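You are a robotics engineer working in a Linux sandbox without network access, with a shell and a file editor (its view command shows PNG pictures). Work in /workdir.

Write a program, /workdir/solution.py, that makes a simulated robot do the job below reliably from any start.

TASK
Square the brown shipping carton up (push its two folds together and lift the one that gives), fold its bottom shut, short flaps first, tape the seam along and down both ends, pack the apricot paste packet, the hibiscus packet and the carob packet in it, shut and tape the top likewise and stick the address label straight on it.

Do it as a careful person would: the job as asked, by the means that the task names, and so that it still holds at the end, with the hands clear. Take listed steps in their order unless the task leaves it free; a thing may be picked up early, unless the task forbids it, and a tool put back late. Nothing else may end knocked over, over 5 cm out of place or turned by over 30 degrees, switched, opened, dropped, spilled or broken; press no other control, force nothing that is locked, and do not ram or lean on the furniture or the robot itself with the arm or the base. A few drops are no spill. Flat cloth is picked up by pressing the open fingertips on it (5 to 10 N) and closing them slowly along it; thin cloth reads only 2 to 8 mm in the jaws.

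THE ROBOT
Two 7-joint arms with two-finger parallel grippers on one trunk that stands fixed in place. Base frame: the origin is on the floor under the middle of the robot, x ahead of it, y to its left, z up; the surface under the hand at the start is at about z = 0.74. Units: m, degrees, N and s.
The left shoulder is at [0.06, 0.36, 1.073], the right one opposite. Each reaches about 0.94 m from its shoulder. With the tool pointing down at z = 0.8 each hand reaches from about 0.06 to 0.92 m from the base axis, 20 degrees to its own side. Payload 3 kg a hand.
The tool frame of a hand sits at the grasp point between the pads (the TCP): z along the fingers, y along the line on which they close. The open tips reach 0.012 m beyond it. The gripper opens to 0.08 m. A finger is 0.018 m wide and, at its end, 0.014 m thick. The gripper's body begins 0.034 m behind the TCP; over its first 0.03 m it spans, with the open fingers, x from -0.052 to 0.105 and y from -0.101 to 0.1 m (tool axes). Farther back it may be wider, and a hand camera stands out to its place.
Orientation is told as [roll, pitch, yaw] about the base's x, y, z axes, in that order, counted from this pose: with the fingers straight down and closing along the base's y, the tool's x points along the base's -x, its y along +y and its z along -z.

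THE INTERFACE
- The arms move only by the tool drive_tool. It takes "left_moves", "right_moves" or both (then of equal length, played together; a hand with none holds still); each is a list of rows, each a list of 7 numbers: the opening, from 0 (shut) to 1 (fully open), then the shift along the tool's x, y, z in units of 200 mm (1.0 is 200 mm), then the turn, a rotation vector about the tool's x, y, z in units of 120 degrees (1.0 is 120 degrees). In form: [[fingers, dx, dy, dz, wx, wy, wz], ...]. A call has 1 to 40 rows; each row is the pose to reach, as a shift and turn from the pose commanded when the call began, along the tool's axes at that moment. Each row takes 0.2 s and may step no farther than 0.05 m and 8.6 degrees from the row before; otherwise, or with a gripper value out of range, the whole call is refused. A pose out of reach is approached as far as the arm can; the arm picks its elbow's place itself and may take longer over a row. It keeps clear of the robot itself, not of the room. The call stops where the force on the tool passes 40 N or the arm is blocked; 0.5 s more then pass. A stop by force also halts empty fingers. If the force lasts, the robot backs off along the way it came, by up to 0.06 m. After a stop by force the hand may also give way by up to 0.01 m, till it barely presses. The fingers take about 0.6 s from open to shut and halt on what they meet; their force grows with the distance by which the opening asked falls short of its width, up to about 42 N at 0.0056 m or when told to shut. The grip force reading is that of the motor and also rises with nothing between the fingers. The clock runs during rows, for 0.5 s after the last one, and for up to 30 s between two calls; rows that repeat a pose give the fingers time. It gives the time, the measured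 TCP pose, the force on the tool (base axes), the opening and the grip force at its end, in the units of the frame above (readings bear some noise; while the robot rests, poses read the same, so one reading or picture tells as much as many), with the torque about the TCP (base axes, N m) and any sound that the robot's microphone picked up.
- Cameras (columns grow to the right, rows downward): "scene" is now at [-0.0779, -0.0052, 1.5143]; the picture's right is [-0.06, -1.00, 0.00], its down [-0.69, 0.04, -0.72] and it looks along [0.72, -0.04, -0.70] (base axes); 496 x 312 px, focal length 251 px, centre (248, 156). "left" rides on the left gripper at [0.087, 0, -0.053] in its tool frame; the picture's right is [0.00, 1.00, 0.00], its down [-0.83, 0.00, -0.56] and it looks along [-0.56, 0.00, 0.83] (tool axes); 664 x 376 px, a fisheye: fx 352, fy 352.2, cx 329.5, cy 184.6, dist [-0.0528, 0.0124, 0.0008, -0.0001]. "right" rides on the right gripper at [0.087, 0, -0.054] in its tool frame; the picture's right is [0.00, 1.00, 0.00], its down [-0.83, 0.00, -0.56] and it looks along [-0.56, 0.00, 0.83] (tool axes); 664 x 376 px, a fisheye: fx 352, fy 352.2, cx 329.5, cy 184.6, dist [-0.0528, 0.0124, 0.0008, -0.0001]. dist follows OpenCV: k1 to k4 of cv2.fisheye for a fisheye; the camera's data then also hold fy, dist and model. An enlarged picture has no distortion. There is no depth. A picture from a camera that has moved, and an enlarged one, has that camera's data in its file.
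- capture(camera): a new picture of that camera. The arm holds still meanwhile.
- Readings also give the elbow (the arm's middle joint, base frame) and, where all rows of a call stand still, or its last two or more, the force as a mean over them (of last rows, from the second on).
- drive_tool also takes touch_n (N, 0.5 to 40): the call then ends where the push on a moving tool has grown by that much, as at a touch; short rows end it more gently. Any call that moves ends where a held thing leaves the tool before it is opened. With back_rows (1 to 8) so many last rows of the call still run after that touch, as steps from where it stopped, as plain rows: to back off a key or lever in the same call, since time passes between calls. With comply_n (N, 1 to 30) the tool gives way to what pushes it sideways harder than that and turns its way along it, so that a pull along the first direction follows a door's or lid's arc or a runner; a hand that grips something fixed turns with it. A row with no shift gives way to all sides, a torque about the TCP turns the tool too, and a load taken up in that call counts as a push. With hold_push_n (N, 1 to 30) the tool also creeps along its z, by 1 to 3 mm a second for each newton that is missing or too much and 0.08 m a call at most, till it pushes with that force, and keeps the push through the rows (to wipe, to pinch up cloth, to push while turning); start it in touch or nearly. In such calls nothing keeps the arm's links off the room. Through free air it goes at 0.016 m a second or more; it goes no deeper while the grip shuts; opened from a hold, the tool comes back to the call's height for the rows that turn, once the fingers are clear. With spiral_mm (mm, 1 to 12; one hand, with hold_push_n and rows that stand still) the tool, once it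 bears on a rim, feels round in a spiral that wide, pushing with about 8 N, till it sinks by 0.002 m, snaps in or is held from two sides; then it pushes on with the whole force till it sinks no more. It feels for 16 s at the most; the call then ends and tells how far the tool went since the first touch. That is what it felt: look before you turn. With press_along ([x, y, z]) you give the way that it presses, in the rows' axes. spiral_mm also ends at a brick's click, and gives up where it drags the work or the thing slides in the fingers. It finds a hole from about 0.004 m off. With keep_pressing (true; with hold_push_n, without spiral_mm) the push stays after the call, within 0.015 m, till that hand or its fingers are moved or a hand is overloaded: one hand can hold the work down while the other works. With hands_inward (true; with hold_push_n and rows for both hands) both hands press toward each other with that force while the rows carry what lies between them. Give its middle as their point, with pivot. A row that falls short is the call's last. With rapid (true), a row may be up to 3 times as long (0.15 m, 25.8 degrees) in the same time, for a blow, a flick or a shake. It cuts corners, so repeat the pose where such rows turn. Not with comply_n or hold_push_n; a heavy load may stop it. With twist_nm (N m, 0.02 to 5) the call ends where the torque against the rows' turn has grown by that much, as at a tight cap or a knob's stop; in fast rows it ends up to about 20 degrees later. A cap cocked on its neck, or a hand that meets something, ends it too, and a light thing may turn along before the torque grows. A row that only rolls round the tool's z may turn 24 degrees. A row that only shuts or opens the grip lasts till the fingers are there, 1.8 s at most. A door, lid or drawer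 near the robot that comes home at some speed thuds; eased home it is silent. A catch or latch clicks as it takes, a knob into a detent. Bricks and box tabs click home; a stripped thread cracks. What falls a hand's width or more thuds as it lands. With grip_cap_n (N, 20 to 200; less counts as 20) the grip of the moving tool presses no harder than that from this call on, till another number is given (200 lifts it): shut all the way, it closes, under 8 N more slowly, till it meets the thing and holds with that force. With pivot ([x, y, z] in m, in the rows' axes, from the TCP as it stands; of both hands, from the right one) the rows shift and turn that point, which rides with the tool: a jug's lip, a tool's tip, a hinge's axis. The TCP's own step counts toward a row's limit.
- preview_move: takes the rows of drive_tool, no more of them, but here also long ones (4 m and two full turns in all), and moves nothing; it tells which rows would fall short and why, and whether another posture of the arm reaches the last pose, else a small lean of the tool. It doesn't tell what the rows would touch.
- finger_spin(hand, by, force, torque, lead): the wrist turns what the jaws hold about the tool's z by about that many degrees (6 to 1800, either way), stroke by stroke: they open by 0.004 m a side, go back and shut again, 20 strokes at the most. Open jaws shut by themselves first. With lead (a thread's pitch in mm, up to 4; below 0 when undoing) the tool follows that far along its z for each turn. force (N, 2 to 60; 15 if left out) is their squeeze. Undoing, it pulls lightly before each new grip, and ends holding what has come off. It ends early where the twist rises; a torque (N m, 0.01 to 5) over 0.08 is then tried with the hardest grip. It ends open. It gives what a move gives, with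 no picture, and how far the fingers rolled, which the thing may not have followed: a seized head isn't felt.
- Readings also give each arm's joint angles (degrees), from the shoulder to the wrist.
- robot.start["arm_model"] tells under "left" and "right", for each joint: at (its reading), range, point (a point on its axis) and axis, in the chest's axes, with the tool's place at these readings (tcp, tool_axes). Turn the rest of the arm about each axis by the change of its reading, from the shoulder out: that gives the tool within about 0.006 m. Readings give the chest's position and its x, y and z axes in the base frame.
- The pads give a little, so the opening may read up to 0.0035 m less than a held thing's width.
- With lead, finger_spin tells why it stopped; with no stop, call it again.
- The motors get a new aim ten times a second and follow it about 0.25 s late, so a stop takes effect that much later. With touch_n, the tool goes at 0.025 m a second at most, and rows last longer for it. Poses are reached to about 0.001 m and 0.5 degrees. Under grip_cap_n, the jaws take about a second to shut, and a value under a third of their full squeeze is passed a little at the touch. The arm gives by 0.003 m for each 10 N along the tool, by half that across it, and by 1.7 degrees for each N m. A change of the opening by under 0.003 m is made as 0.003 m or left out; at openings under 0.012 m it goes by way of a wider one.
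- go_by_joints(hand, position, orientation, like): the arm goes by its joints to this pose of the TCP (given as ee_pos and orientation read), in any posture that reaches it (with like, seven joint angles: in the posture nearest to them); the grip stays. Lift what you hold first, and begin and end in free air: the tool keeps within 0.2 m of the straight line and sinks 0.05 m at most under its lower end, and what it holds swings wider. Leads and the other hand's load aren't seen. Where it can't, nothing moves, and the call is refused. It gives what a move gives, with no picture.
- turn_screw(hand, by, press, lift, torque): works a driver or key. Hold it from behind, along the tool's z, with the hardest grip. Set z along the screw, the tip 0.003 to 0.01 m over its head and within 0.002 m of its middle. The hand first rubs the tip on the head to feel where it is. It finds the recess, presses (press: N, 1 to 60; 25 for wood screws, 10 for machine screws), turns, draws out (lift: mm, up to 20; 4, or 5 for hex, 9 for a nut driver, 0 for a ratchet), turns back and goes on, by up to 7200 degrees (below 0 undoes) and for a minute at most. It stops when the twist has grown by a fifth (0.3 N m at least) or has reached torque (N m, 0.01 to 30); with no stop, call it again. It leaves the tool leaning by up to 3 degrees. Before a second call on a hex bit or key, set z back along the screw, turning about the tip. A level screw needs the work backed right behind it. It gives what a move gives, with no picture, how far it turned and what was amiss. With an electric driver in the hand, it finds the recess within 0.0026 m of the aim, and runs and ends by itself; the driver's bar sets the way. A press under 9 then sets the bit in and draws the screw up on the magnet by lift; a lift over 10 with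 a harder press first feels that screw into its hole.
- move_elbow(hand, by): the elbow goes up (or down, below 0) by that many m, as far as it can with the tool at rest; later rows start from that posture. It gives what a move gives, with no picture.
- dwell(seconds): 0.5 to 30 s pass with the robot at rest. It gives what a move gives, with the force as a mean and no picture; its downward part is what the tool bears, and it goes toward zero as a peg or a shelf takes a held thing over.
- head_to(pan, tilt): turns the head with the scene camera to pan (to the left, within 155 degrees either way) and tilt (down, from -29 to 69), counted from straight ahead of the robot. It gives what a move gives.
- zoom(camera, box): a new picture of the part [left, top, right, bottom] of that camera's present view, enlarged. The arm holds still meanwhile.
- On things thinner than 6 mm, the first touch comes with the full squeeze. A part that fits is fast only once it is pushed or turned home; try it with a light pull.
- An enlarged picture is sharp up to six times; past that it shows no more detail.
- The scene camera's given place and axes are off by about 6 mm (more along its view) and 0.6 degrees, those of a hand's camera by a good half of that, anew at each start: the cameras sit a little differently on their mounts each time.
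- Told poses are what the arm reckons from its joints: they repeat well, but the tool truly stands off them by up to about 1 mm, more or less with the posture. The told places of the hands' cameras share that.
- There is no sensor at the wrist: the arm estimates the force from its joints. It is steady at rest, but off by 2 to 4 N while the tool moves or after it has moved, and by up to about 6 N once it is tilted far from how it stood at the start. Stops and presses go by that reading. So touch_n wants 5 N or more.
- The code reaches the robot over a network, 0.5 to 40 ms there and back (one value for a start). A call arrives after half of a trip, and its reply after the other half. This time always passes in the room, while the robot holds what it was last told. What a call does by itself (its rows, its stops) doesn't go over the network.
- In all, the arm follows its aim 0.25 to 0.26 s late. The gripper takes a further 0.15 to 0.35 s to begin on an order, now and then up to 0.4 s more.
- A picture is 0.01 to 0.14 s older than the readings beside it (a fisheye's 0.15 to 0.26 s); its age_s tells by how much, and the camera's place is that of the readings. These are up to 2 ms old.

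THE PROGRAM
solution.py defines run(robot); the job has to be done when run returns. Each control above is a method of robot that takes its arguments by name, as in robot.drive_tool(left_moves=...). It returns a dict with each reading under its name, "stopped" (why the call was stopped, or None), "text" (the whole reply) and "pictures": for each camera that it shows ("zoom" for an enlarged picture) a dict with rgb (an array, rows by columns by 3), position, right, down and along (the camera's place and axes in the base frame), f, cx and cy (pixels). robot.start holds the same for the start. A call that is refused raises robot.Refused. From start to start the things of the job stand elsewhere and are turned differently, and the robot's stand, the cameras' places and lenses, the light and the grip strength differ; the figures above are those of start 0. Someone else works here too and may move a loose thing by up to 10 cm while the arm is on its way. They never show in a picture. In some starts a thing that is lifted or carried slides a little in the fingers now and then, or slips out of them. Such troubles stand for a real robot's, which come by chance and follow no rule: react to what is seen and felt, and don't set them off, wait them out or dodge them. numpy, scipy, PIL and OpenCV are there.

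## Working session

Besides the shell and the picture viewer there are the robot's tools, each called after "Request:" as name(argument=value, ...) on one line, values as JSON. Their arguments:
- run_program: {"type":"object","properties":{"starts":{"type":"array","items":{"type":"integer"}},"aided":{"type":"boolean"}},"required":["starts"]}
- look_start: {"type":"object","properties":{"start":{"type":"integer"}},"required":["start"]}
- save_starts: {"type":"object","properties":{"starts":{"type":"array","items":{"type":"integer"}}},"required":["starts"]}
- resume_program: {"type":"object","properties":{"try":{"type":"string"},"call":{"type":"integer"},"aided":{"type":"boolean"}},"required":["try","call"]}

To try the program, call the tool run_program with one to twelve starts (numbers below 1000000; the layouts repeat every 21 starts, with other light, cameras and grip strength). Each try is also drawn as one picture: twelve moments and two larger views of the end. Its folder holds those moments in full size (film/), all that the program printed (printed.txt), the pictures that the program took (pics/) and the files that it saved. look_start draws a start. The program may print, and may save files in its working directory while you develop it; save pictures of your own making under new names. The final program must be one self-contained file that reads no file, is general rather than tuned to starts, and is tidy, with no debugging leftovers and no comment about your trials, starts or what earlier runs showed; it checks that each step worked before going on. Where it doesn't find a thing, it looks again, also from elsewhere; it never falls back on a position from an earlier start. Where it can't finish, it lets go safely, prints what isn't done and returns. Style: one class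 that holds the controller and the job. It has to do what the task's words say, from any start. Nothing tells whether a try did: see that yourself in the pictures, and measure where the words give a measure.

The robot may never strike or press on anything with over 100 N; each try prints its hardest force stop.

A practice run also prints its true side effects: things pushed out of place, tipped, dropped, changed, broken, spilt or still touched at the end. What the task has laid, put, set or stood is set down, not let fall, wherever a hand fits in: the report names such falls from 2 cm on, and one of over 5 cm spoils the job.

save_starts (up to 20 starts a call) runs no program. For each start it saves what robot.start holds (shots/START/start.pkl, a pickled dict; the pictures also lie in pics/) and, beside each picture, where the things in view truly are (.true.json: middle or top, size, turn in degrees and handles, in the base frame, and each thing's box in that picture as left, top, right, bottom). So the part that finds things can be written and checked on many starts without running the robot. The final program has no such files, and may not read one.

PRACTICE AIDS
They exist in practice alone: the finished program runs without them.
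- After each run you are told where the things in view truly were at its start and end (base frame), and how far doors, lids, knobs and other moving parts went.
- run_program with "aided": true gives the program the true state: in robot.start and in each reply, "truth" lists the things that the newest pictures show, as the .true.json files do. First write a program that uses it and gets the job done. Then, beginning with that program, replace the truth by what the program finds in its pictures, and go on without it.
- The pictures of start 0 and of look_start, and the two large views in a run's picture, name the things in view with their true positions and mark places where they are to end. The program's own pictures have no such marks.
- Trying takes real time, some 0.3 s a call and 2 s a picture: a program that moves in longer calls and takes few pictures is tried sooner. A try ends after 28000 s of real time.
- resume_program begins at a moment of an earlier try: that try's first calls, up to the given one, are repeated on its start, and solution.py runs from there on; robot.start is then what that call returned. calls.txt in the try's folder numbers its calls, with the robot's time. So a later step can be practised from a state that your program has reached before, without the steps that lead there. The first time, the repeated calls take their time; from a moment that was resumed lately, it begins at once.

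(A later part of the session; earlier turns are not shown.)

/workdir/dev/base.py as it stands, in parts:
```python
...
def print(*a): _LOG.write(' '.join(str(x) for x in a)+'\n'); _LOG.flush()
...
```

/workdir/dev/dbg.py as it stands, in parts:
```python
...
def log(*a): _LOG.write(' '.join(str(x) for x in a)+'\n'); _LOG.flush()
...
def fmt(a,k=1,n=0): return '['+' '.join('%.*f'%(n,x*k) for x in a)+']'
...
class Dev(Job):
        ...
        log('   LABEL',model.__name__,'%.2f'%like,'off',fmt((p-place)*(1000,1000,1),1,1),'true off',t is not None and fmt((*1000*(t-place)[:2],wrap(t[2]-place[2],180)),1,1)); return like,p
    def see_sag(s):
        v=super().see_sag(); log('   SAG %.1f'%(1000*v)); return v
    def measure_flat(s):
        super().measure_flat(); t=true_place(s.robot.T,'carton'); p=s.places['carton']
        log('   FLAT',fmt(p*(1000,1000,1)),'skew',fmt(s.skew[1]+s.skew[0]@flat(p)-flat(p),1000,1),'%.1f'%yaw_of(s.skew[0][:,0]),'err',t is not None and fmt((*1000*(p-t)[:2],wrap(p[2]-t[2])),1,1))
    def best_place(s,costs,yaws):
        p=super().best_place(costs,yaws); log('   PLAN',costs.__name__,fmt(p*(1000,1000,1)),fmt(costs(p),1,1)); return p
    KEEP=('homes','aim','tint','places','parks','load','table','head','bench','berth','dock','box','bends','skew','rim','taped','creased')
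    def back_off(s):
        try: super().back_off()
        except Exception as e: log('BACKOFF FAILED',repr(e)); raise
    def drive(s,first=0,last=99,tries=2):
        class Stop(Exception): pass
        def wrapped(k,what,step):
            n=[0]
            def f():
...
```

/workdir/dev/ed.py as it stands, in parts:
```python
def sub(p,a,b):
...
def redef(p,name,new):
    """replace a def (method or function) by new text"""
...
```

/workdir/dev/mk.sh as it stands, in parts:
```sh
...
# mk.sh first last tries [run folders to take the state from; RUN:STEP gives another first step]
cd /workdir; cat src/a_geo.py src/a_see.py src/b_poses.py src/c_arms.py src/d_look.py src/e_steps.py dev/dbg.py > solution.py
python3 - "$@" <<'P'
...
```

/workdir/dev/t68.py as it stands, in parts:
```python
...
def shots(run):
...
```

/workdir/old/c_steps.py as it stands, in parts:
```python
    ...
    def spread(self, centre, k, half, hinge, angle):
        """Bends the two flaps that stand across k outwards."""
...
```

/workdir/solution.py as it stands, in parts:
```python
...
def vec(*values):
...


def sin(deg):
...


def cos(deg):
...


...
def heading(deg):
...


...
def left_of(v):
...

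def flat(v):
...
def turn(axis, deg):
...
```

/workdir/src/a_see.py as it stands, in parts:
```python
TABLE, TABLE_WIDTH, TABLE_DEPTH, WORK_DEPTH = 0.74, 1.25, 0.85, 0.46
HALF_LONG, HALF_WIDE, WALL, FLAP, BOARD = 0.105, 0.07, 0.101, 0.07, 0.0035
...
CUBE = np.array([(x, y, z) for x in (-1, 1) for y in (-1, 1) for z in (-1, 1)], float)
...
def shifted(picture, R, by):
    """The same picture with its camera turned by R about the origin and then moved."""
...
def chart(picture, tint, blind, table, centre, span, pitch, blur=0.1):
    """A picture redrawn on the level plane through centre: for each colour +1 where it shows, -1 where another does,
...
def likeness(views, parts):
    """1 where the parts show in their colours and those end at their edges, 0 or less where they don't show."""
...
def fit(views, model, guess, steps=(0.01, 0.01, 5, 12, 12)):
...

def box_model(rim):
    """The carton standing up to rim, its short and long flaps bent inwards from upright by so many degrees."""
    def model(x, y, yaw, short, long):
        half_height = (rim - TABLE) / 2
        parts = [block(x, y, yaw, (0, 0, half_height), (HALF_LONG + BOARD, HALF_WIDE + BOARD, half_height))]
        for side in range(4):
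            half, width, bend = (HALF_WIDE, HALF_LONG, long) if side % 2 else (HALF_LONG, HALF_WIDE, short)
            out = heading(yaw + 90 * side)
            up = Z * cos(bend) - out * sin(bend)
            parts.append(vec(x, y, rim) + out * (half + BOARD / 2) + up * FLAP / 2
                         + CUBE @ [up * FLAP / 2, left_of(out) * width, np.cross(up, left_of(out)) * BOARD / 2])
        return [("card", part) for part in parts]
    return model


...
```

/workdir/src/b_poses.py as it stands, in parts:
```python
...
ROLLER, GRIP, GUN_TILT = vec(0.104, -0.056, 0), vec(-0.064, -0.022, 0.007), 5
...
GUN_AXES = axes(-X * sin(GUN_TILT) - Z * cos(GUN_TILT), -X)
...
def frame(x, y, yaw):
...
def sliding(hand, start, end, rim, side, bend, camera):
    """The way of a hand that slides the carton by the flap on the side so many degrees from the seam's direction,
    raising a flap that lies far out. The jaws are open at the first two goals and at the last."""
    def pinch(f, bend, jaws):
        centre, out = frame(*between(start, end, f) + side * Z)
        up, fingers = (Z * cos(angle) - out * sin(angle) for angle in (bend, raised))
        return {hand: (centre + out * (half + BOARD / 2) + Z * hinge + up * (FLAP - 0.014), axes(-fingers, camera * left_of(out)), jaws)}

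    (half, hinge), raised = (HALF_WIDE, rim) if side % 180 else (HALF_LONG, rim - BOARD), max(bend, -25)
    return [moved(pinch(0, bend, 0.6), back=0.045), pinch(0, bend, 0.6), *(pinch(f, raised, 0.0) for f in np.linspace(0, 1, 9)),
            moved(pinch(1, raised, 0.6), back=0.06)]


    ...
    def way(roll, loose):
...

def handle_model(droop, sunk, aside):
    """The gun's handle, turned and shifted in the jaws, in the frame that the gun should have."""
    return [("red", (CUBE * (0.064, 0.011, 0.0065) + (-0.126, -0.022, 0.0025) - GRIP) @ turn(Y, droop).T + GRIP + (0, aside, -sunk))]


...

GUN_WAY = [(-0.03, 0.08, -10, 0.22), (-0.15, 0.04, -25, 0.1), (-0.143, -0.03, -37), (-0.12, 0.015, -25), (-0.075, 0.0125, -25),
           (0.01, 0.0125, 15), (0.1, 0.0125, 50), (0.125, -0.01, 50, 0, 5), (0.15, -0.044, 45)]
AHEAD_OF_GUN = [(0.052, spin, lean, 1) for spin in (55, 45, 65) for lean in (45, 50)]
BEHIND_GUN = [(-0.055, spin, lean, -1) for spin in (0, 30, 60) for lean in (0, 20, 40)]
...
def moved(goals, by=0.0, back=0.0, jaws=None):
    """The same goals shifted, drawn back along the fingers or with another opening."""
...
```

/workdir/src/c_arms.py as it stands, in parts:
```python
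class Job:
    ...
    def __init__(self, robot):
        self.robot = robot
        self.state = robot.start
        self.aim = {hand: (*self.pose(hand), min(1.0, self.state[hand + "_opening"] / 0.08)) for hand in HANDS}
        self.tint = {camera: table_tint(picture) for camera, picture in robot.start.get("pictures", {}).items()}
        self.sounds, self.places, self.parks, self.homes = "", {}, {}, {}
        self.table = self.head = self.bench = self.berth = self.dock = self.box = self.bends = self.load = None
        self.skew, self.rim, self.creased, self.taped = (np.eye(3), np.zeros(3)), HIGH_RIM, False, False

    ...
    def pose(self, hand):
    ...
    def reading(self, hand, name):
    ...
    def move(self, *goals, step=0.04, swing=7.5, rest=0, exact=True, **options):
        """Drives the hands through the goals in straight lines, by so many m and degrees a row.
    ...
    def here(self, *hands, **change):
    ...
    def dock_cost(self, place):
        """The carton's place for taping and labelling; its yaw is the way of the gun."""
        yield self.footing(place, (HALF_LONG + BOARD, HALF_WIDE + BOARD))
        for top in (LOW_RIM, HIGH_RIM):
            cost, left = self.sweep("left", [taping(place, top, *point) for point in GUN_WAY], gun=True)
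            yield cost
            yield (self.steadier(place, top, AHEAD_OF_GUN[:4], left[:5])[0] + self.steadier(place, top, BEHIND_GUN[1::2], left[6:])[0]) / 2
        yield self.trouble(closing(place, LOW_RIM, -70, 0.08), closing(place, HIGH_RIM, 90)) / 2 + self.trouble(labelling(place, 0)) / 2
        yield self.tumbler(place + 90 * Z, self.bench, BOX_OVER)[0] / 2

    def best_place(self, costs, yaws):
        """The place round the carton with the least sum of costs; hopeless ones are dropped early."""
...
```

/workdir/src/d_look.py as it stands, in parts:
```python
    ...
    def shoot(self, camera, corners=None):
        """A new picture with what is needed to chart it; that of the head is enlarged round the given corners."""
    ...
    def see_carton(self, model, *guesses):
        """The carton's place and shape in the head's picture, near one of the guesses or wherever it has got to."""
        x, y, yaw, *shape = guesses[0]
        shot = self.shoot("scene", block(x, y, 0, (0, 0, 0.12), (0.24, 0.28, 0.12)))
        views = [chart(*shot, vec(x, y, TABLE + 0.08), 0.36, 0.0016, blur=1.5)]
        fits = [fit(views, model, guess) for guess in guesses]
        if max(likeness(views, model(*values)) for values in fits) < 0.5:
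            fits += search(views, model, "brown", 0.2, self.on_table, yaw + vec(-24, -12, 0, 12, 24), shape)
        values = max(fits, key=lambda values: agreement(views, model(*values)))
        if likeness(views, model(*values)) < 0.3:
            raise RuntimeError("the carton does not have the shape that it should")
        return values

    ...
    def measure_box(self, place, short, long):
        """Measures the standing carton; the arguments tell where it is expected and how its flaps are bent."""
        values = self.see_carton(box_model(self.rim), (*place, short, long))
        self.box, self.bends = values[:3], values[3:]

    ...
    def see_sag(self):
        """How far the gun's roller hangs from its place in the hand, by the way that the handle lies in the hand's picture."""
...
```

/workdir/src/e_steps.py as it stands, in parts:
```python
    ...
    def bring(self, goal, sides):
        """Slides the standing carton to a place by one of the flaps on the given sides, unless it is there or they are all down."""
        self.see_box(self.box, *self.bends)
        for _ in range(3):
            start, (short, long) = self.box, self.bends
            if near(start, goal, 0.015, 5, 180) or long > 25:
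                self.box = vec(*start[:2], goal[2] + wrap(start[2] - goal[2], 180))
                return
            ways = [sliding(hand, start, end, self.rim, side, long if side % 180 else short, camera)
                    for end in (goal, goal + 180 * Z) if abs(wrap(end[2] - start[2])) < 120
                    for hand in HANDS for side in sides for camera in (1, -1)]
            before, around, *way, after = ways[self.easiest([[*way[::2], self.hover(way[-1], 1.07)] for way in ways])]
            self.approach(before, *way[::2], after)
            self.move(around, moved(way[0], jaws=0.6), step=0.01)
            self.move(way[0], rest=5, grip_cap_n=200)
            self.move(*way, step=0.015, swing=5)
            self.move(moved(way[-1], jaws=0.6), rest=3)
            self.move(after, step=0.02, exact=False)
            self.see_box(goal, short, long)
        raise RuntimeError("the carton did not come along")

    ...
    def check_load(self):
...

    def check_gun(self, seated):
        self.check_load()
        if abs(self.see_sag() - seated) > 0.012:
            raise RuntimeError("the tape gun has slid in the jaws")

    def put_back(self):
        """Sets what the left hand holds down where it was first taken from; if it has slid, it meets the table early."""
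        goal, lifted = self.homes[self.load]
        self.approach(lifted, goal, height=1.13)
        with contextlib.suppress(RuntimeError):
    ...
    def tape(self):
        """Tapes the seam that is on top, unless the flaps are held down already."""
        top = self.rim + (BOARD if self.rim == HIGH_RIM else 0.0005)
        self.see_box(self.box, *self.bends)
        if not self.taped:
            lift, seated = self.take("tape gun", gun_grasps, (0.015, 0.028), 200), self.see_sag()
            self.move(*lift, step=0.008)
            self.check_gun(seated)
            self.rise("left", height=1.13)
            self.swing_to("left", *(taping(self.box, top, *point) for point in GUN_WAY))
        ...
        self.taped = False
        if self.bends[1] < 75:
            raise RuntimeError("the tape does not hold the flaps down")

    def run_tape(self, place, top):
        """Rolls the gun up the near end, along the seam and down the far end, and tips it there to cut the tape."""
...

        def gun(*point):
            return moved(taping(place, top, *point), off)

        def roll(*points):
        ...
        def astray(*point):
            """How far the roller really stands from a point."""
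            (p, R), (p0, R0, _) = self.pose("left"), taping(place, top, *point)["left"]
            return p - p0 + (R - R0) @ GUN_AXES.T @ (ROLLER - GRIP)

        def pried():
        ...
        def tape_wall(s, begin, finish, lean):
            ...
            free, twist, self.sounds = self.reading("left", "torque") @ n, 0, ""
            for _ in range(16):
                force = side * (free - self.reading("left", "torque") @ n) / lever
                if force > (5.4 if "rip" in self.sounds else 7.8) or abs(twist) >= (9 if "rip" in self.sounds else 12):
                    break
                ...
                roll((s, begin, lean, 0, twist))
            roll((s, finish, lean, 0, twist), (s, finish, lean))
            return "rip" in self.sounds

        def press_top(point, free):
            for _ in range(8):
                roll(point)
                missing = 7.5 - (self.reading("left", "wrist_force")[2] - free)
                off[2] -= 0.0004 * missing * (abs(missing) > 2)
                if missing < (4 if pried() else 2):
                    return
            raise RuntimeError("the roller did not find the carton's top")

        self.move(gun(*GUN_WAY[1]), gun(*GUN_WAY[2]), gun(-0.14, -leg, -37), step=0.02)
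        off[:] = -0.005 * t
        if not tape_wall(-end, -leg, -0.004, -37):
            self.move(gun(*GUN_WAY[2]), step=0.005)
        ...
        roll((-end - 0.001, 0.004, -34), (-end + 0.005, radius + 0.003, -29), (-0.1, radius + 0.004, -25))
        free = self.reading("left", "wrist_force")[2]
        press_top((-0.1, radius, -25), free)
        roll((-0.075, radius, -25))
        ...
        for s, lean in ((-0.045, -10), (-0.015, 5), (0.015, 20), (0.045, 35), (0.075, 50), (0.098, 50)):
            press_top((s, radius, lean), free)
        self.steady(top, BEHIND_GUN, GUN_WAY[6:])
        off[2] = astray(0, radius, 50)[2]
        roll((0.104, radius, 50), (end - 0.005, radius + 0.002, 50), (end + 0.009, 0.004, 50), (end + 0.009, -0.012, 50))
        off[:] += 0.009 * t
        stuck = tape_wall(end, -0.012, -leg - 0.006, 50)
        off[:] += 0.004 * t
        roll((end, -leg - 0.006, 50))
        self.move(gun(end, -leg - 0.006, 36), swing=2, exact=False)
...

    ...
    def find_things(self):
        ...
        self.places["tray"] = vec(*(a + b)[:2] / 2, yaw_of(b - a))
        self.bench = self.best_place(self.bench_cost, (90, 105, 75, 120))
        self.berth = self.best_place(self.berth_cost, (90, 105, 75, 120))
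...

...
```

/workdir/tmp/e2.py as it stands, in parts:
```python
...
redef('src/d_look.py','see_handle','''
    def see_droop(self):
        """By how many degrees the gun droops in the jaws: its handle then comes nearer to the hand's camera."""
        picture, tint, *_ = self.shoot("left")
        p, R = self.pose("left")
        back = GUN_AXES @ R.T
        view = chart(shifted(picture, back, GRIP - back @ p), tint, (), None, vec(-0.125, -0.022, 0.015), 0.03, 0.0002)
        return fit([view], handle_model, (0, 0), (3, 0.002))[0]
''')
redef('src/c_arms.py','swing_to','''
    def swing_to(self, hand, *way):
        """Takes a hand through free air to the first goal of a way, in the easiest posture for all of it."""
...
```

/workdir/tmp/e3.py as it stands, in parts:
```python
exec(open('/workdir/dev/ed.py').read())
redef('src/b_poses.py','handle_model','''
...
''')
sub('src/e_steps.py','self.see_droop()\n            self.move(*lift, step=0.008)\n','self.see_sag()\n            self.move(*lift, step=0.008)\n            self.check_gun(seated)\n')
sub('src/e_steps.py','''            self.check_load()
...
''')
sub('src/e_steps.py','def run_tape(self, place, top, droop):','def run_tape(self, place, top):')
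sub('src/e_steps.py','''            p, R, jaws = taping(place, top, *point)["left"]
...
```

```bash
cd /workdir && cp -r src old/src_091 && cat > tmp/e1.py <<'P'
exec(open('/workdir/dev/ed.py').read())
# carton shape
sub('src/a_see.py','''def box_model(rim):
    """The carton standing up to rim, its short and long flaps bent inwards from upright by so many degrees."""
    def model(x, y, yaw, short, long):
        half_height = (rim - TABLE) / 2
''','''def possible(rim, *bends):
    """The nearest bends that the flaps can have: those of the bottom, which is up at the higher rim, are never spread."""
    return np.clip(bends, 0 if rim > TABLE + WALL + FLAP / 2 else -60, 90)


def box_model(rim):
    """The carton standing up to rim, its short and long flaps bent inwards from upright by so many degrees."""
    def model(x, y, yaw, *bends):
        half_height, (short, long) = (rim - TABLE) / 2, possible(rim, *bends)
''')
sub('src/d_look.py','vec(x, y, TABLE + 0.08), 0.36, 0.0016','vec(x, y, TABLE + 0.12), 0.35, 0.0015')
sub('src/d_look.py','model(*values)) < 0.3:','model(*values)) < 0.2:')
sub('src/d_look.py','''        values = self.see_carton(box_model(self.rim), (*place, short, long))
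        self.box, self.bends = values[:3], values[3:]''','''        values = self.see_carton(box_model(self.rim), (*place, min(short, 72), min(long, 72)))
        self.box, self.bends = values[:3], possible(self.rim, *values[3:])''')
sub('src/b_poses.py','''    return [moved(pinch(0, bend, 0.6), back=0.045), pinch(0, bend, 0.6), *(pinch(f, raised, 0.0) for f in np.linspace(0, 1, 9)),
            moved(pinch(1, raised, 0.6), back=0.06)]''','''    return [moved(pinch(0, bend, 0.8), back=0.045), pinch(0, bend, 0.8), *(pinch(f, raised, 0.0) for f in np.linspace(0, 1, 9)),
            moved(pinch(1, raised, 0.6), back=0.06)]''')
sub('src/e_steps.py','moved(way[0], jaws=0.6), step=0.01)','moved(way[0], jaws=0.8), step=0.01)')
# droop
redef('src/b_poses.py','handle_model','''
def handle_model(droop, sunk, aside, swung):
    """The gun's handle, turned and shifted in the jaws, in the frame that the gun should have."""
    corners = CUBE * (0.064, 0.011, 0.0065) + (-0.126, -0.022, 0.0025) - GRIP
    return [("red", corners @ (turn(Z, swung) @ turn(Y, droop)).T + GRIP + (0, aside, -sunk))]
''')
redef('src/b_poses.py','taping','''
def taping(place, top, s, h, lean, aside=0.0, twist=0.0, droop=0.0):
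    """The gun with its roller s along the seam and h above the top, its handle leaning forwards.
    The hand leans more by twist and makes up for the gun's droop in the jaws."""
    centre, t = frame(*place)
    a, b = -Z * cos(lean) - t * sin(lean), -t * cos(lean) + Z * sin(lean)
    R = np.column_stack([a, b, np.cross(a, b)])
    return {"left": (centre + s * t + aside * left_of(t) + (top + h) * Z + R @ (GRIP - ROLLER), R @ turn(Z, twist) @ turn(Y, -droop) @ GUN_AXES, 0.0)}
''')
sub('src/b_poses.py','''GUN_WAY = [(-0.03, 0.08, -10, 0.22), (-0.15, 0.04, -25, 0.1), (-0.143, -0.03, -37), (-0.12, 0.015, -25), (-0.075, 0.0125, -25),
           (0.01, 0.0125, 15), (0.1, 0.0125, 50), (0.125, -0.01, 50, 0, 5), (0.15, -0.044, 45)]
''','''def gun_way(grip):
    """Points on the gun's way. The weaker the grip, the more the gun leans at the far end, where it prises the jaws apart."""
    lean = np.interp(grip, (22, 30), (63, 50))
    return [(-0.03, 0.08, -10, 0.22), (-0.15, 0.04, -25, 0.1), (-0.143, -0.03, -37), (-0.12, 0.015, -25), (-0.075, 0.0125, -25),
            (0.01, 0.0125, 15), (0.1, 0.0125, 50), (0.122, -0.012, lean), (0.122, -0.044, lean)]


''')
redef('src/d_look.py','see_sag','''
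    def see_droop(self):
        """By how many degrees the gun's roller hangs down from the jaws, going by the handle in the hand's picture."""
        picture, tint, *_ = self.shoot("left")
        p, R = self.pose("left")
        back = GUN_AXES @ R.T
        view = chart(shifted(picture, back, GRIP - back @ p), tint, (), None, vec(-0.115, -0.022, 0.015), 0.04, 0.0002)
        droop, sunk, *_ = fit([view], handle_model, (0, 0, 0, 0), (4, 0.004, 0.002, 3))
        return droop + math.degrees(sunk / (ROLLER - GRIP)[0])
''')
redef('src/e_steps.py','check_gun','''
    def check_gun(self, seated):
        """Gives the angle by which the gun has drooped since it was taken, if that is small."""
        self.check_load()
        droop = self.see_droop() - seated
        if abs(droop) > 7.5:
            raise RuntimeError("the tape gun has slid in the jaws")
        return max(0, droop - 1)
''')
s=open('/workdir/src/e_steps.py').read().replace('GUN_WAY','self.gun_way').replace('self.see_sag()','self.see_droop()'); open('/workdir/src/e_steps.py','w').write(s)
sub('src/c_arms.py','for point in GUN_WAY]','for point in self.gun_way]')
sub('src/c_arms.py','self.dock = self.box','self.dock = self.gun_way = self.box')
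sub('src/e_steps.py','''            self.check_gun(seated)
            self.run_tape(self.box, top)''','''            self.run_tape(self.box, top, self.check_gun(seated))''')
sub('src/e_steps.py','def run_tape(self, place, top):','def run_tape(self, place, top, droop):')
sub('src/e_steps.py','return moved(taping(place, top, *point), off)','return moved(taping(place, top, *point, droop=droop), off)')
sub('src/e_steps.py','taping(place, top, *point)["left"]','taping(place, top, *point, droop=droop)["left"]')
sub('src/e_steps.py','(9 if "rip" in self.sounds else 12):','(6 if "rip" in self.sounds else 15):')
sub('src/e_steps.py','for _ in range(16):','for _ in range(18):')
sub('src/e_steps.py','roll((s, finish, lean, 0, twist), (s, finish, lean))','roll((s, finish, lean, 0, twist + 3 * side * pried()), (s, finish, lean))')
sub('src/e_steps.py','''        def press_top(point, free):
            for _ in range(8):
                roll(point)
                missing = 7.5 - (self.reading("left", "wrist_force")[2] - free)
                off[2] -= 0.0004 * missing * (abs(missing) > 2)
                if missing < (4 if pried() else 2):
                    return
''','''        def press_top(point):
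            for _ in range(8):
                roll(point)
                missing = 9 - (self.reading("left", "wrist_force")[2] - unloaded)
                off[2] -= 0.0003 * missing * (abs(missing) > 1.5)
                if missing < (4.5 if pried() else 2):
                    return
''')
sub('src/e_steps.py','''        off[:] = -0.005 * t
''','''        off[:], unloaded, far = -0.005 * t, np.clip(self.reading("left", "wrist_force")[2], -6, -3), self.gun_way[-1][2]
''')
sub('src/e_steps.py','''        free = self.reading("left", "wrist_force")[2]
        press_top((-0.1, radius, -25), free)''','''        press_top((-0.1, radius, -25))''')
sub('src/e_steps.py','press_top((s, radius, lean), free)','press_top((s, radius, lean))')
sub('src/e_steps.py','''(end + 0.009, 0.004, 50), (end + 0.009, -0.012, 50))''','''(end + 0.009, 0.004, 50), (end + 0.009, -0.012, far))''')
sub('src/e_steps.py','-leg - 0.006, 50)\n        off','-leg - 0.006, far)\n        off')
sub('src/e_steps.py','roll((end, -leg - 0.006, 50))','roll((end, -leg - 0.006, far))')
sub('src/e_steps.py','''        self.bench = self.best_place(''','''        self.move(self.here("left", jaws=0.0), rest=5, grip_cap_n=200)
        self.gun_way = gun_way(self.reading("left", "grip_force"))
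        self.move(self.here("left", jaws=1.0), rest=3)
        self.bench = self.best_place(''')
sub('dev/dbg.py','''    def see_sag(s):
        v=super().see_sag(); log('   SAG %.1f'%(1000*v)); return v''','''    def see_droop(s):
        v=super().see_droop(); log('   SAG %.1f'%v); return v''')
sub('dev/dbg.py',"KEEP=('homes',","KEEP=('gun_way','homes',")
sub('dev/dbg.py',"fmt(costs(p),1,1)); return p","fmt(costs(p),1,1),'far %.0f'%s.gun_way[-1][2]); return p")
P
python3 tmp/e1.py && dev/mk.sh 0 9 3 && grep -n "GUN_WAY\|see_sag" solution.py; cat > dev/t88.py <<'P'
exec(open('/workdir/dev/t68.py').read().split('\nif __name__')[0])
def est(s,guess):
    T=s['T']; c=flat(T['C']['centre']); yaw=T['C']['yaw']; n=left_of(heading(yaw)); c=min([c+n*0.0718,c-n*0.0718],key=lambda c:math.dist(c[:2],s['box'][:2]))
    v=[chart(*s['shot'],vec(*c[:2],TABLE+0.12),0.35,0.0015,blur=1.5)]; m=box_model(s['rim'])
    f=fit(v,m,(*c[:2]+0.003,yaw+1,*guess)); tr=[round(T[k]['now']) for k in sorted(T) if 'now' in T[k] and 'flap' in k and ('bottom' in k)==(s['rim']>0.9)]
    return '%s l%.2f e%s true%s'%(np.round(possible(s['rim'],*f[3:])).astype(int),likeness(v,m(*f)),np.round(1000*(f[:2]-c[:2])).astype(int),tr)
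for run in sys.argv[2:]:
    S=[s for s in shots(run) if s['camera']=='scene' and s['box'] is not None]
    for a,s in zip(S,S[1:]):
        w=s['where']
        if 'tape.see_box' in w and 'tape.' in a['where'] and 'see_box' not in a['where']: print(run[4:],s['n'],'taped ',est(s,(72,72)),flush=True)
        if 'fold_long_flaps.see_box' in w: print(run[4:],s['n'],'folded',est(s,(72,50)),flush=True)
        if 'fold_short_flaps.see_box' in w: print(run[4:],s['n'],'short ',est(s,(72,0 if s['rim']>0.9 else -50)),flush=True)
P
(python3 dev/t88.py x 090_start{14,18,20,3,2} > tmp/a.txt 2>&1 & python3 dev/t88.py x 090_start{6,7,13,19,1} 085_start15 > tmp/b.txt 2>&1; wait); cat tmp/a.txt tmp/b.txt | sort -k3,3 -s
```

```text
start14 111 folded [89 53] l0.53 e[ 3 -2] true[51, 51, 89, 90]
start20 122 folded [90 52] l0.60 e[ 1 -1] true[50, 50, 89, 90]
start20 397 folded [90 49] l0.73 e[0 0] true[46, 47, 88, 88]
start3 122 folded [90 49] l0.63 e[-4 -1] true[50, 50, 89, 89]
start3 411 folded [90 49] l0.74 e[-2  1] true[46, 48, 88, 88]
start2 124 folded [88 54] l0.51 e[4 0] true[51, 51, 89, 88]
start6 133 folded [90 48] l0.57 e[ 4 -1] true[50, 50, 91, 89]
start6 397 folded [90 49] l0.71 e[-3 -2] true[47, 48, 87, 87]
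start7 144 folded [84 51] l0.66 e[ 4 -1] true[51, 50, 88, 88]
start7 404 folded [90 48] l0.75 e[-1  0] true[47, 47, 87, 90]
start13 130 folded [89 49] l0.57 e[3 1] true[50, 49, 90, 88]
start13 401 folded [90 47] l0.75 e[0 1] true[45, 46, 88, 88]
start19 121 folded [89 53] l0.60 e[ 4 -3] true[50, 50, 89, 89]
start19 395 folded [90 48] l0.76 e[ 4 -1] true[47, 46, 87, 88]
start1 176 folded [90 50] l0.73 e[4 1] true[51, 49, 90, 89]
start15 109 folded [84 50] l0.58 e[ 9 -2] true[50, 50, 89, 89]
start15 388 folded [62 90] l-0.14 e[  82 -148] true[-49, -31, 90, 78]
start15 419 folded [90 48] l0.75 e[ 2 -3] true[47, 47, 90, 86]
start14 84 short  [90  0] l0.82 e[ 2 -2] true[0, 0, 89, 90]
start18 97 short  [87  0] l0.61 e[ 6 -2] true[0, 0, 88, 91]
start20 95 short  [81  0] l0.58 e[7 2] true[0, 0, 85, 90]
start20 366 short  [ 83 -50] l0.72 e[0 2] true[-48, -49, 80, 85]
start3 96 short  [79  0] l0.60 e[2 3] true[-1, -1, 88, 89]
start3 382 short  [ 85 -52] l0.76 e[-3  3] true[-49, -49, 85, 85]
start2 99 short  [85  0] l0.70 e[ 5 -1] true[-1, 0, 89, 88]
start6 105 short  [90  0] l0.63 e[ 3 -3] true[0, 0, 91, 88]
start6 368 short  [ 86 -51] l0.65 e[-4  1] true[-49, -50, 81, 83]
start7 117 short  [90  0] l0.65 e[ 4 -4] true[-1, -1, 88, 88]
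start7 375 short  [ 87 -50] l0.63 e[ 0 -4] true[-50, -49, 78, 90]
start13 103 short  [90  0] l0.51 e[ 4 -2] true[0, 0, 90, 88]
start13 371 short  [ 87 -50] l0.64 e[-1  3] true[-49, -48, 81, 85]
start19 94 short  [90  0] l0.62 e[ 5 -3] true[0, 0, 89, 89]
start19 365 short  [ 84 -51] l0.75 e[0 1] true[-49, -49, 81, 85]
start1 149 short  [83  0] l0.80 e[6 0] true[0, 0, 90, 88]
start15 82 short  [90  0] l0.59 e[ 8 -8] true[-2, -2, 88, 88]
start15 358 short  [ 87 -53] l0.66 e[4 0] true[-48, -39, 90, 78]
start14 210 taped  [90 70] l0.65 e[-2 -3] true[90, 90, 90, 90]
start14 306 taped  [90 70] l0.66 e[-2 -3] true[90, 90, 90, 90]
start20 217 taped  [89 90] l0.65 e[ 2 -2] true[90, 90, 90, 90]
start20 487 taped  [90 88] l0.77 e[1 0] true[90, 90, 90, 90]
start3 234 taped  [90 87] l0.74 e[-5 -1] true[90, 90, 90, 90]
start3 507 taped  [90 88] l0.77 e[-1  1] true[90, 90, 90, 90]
start2 226 taped  [89 74] l0.66 e[ 0 -2] true[90, 90, 90, 90]
start6 220 taped  [87 86] l0.65 e[ 2 -1] true[90, 90, 91, 90]
start6 489 taped  [90 90] l0.75 e[-2 -2] true[90, 90, 90, 90]
start7 230 taped  [80 86] l0.62 e[ 3 -2] true[90, 90, 90, 90]
start7 497 taped  [90 87] l0.78 e[ 0 -1] true[90, 90, 90, 90]
start13 224 taped  [90 86] l0.80 e[3 1] true[90, 90, 90, 90]
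start13 493 taped  [90 87] l0.79 e[0 0] true[90, 90, 90, 90]
start19 217 taped  [88 86] l0.71 e[ 4 -3] true[90, 90, 90, 90]
start1 234 taped  [90 54] l0.77 e[5 1] true[53, 53, 90, 90]
start1 288 taped  [90 54] l0.76 e[5 1] true[53, 53, 90, 89]
start15 194 taped  [74 84] l0.65 e[ 8 -2] true[90, 90, 90, 90]
start15 506 taped  [88 87] l0.79 e[ 2 -3] true[90, 90, 90, 90]
```

```bash
cd /workdir && sed -i 's/if self.bends\[1\] < 75:/if self.bends[1] < 62:/' src/e_steps.py && dev/mk.sh 0 8 3
```

```text
(no output)
```

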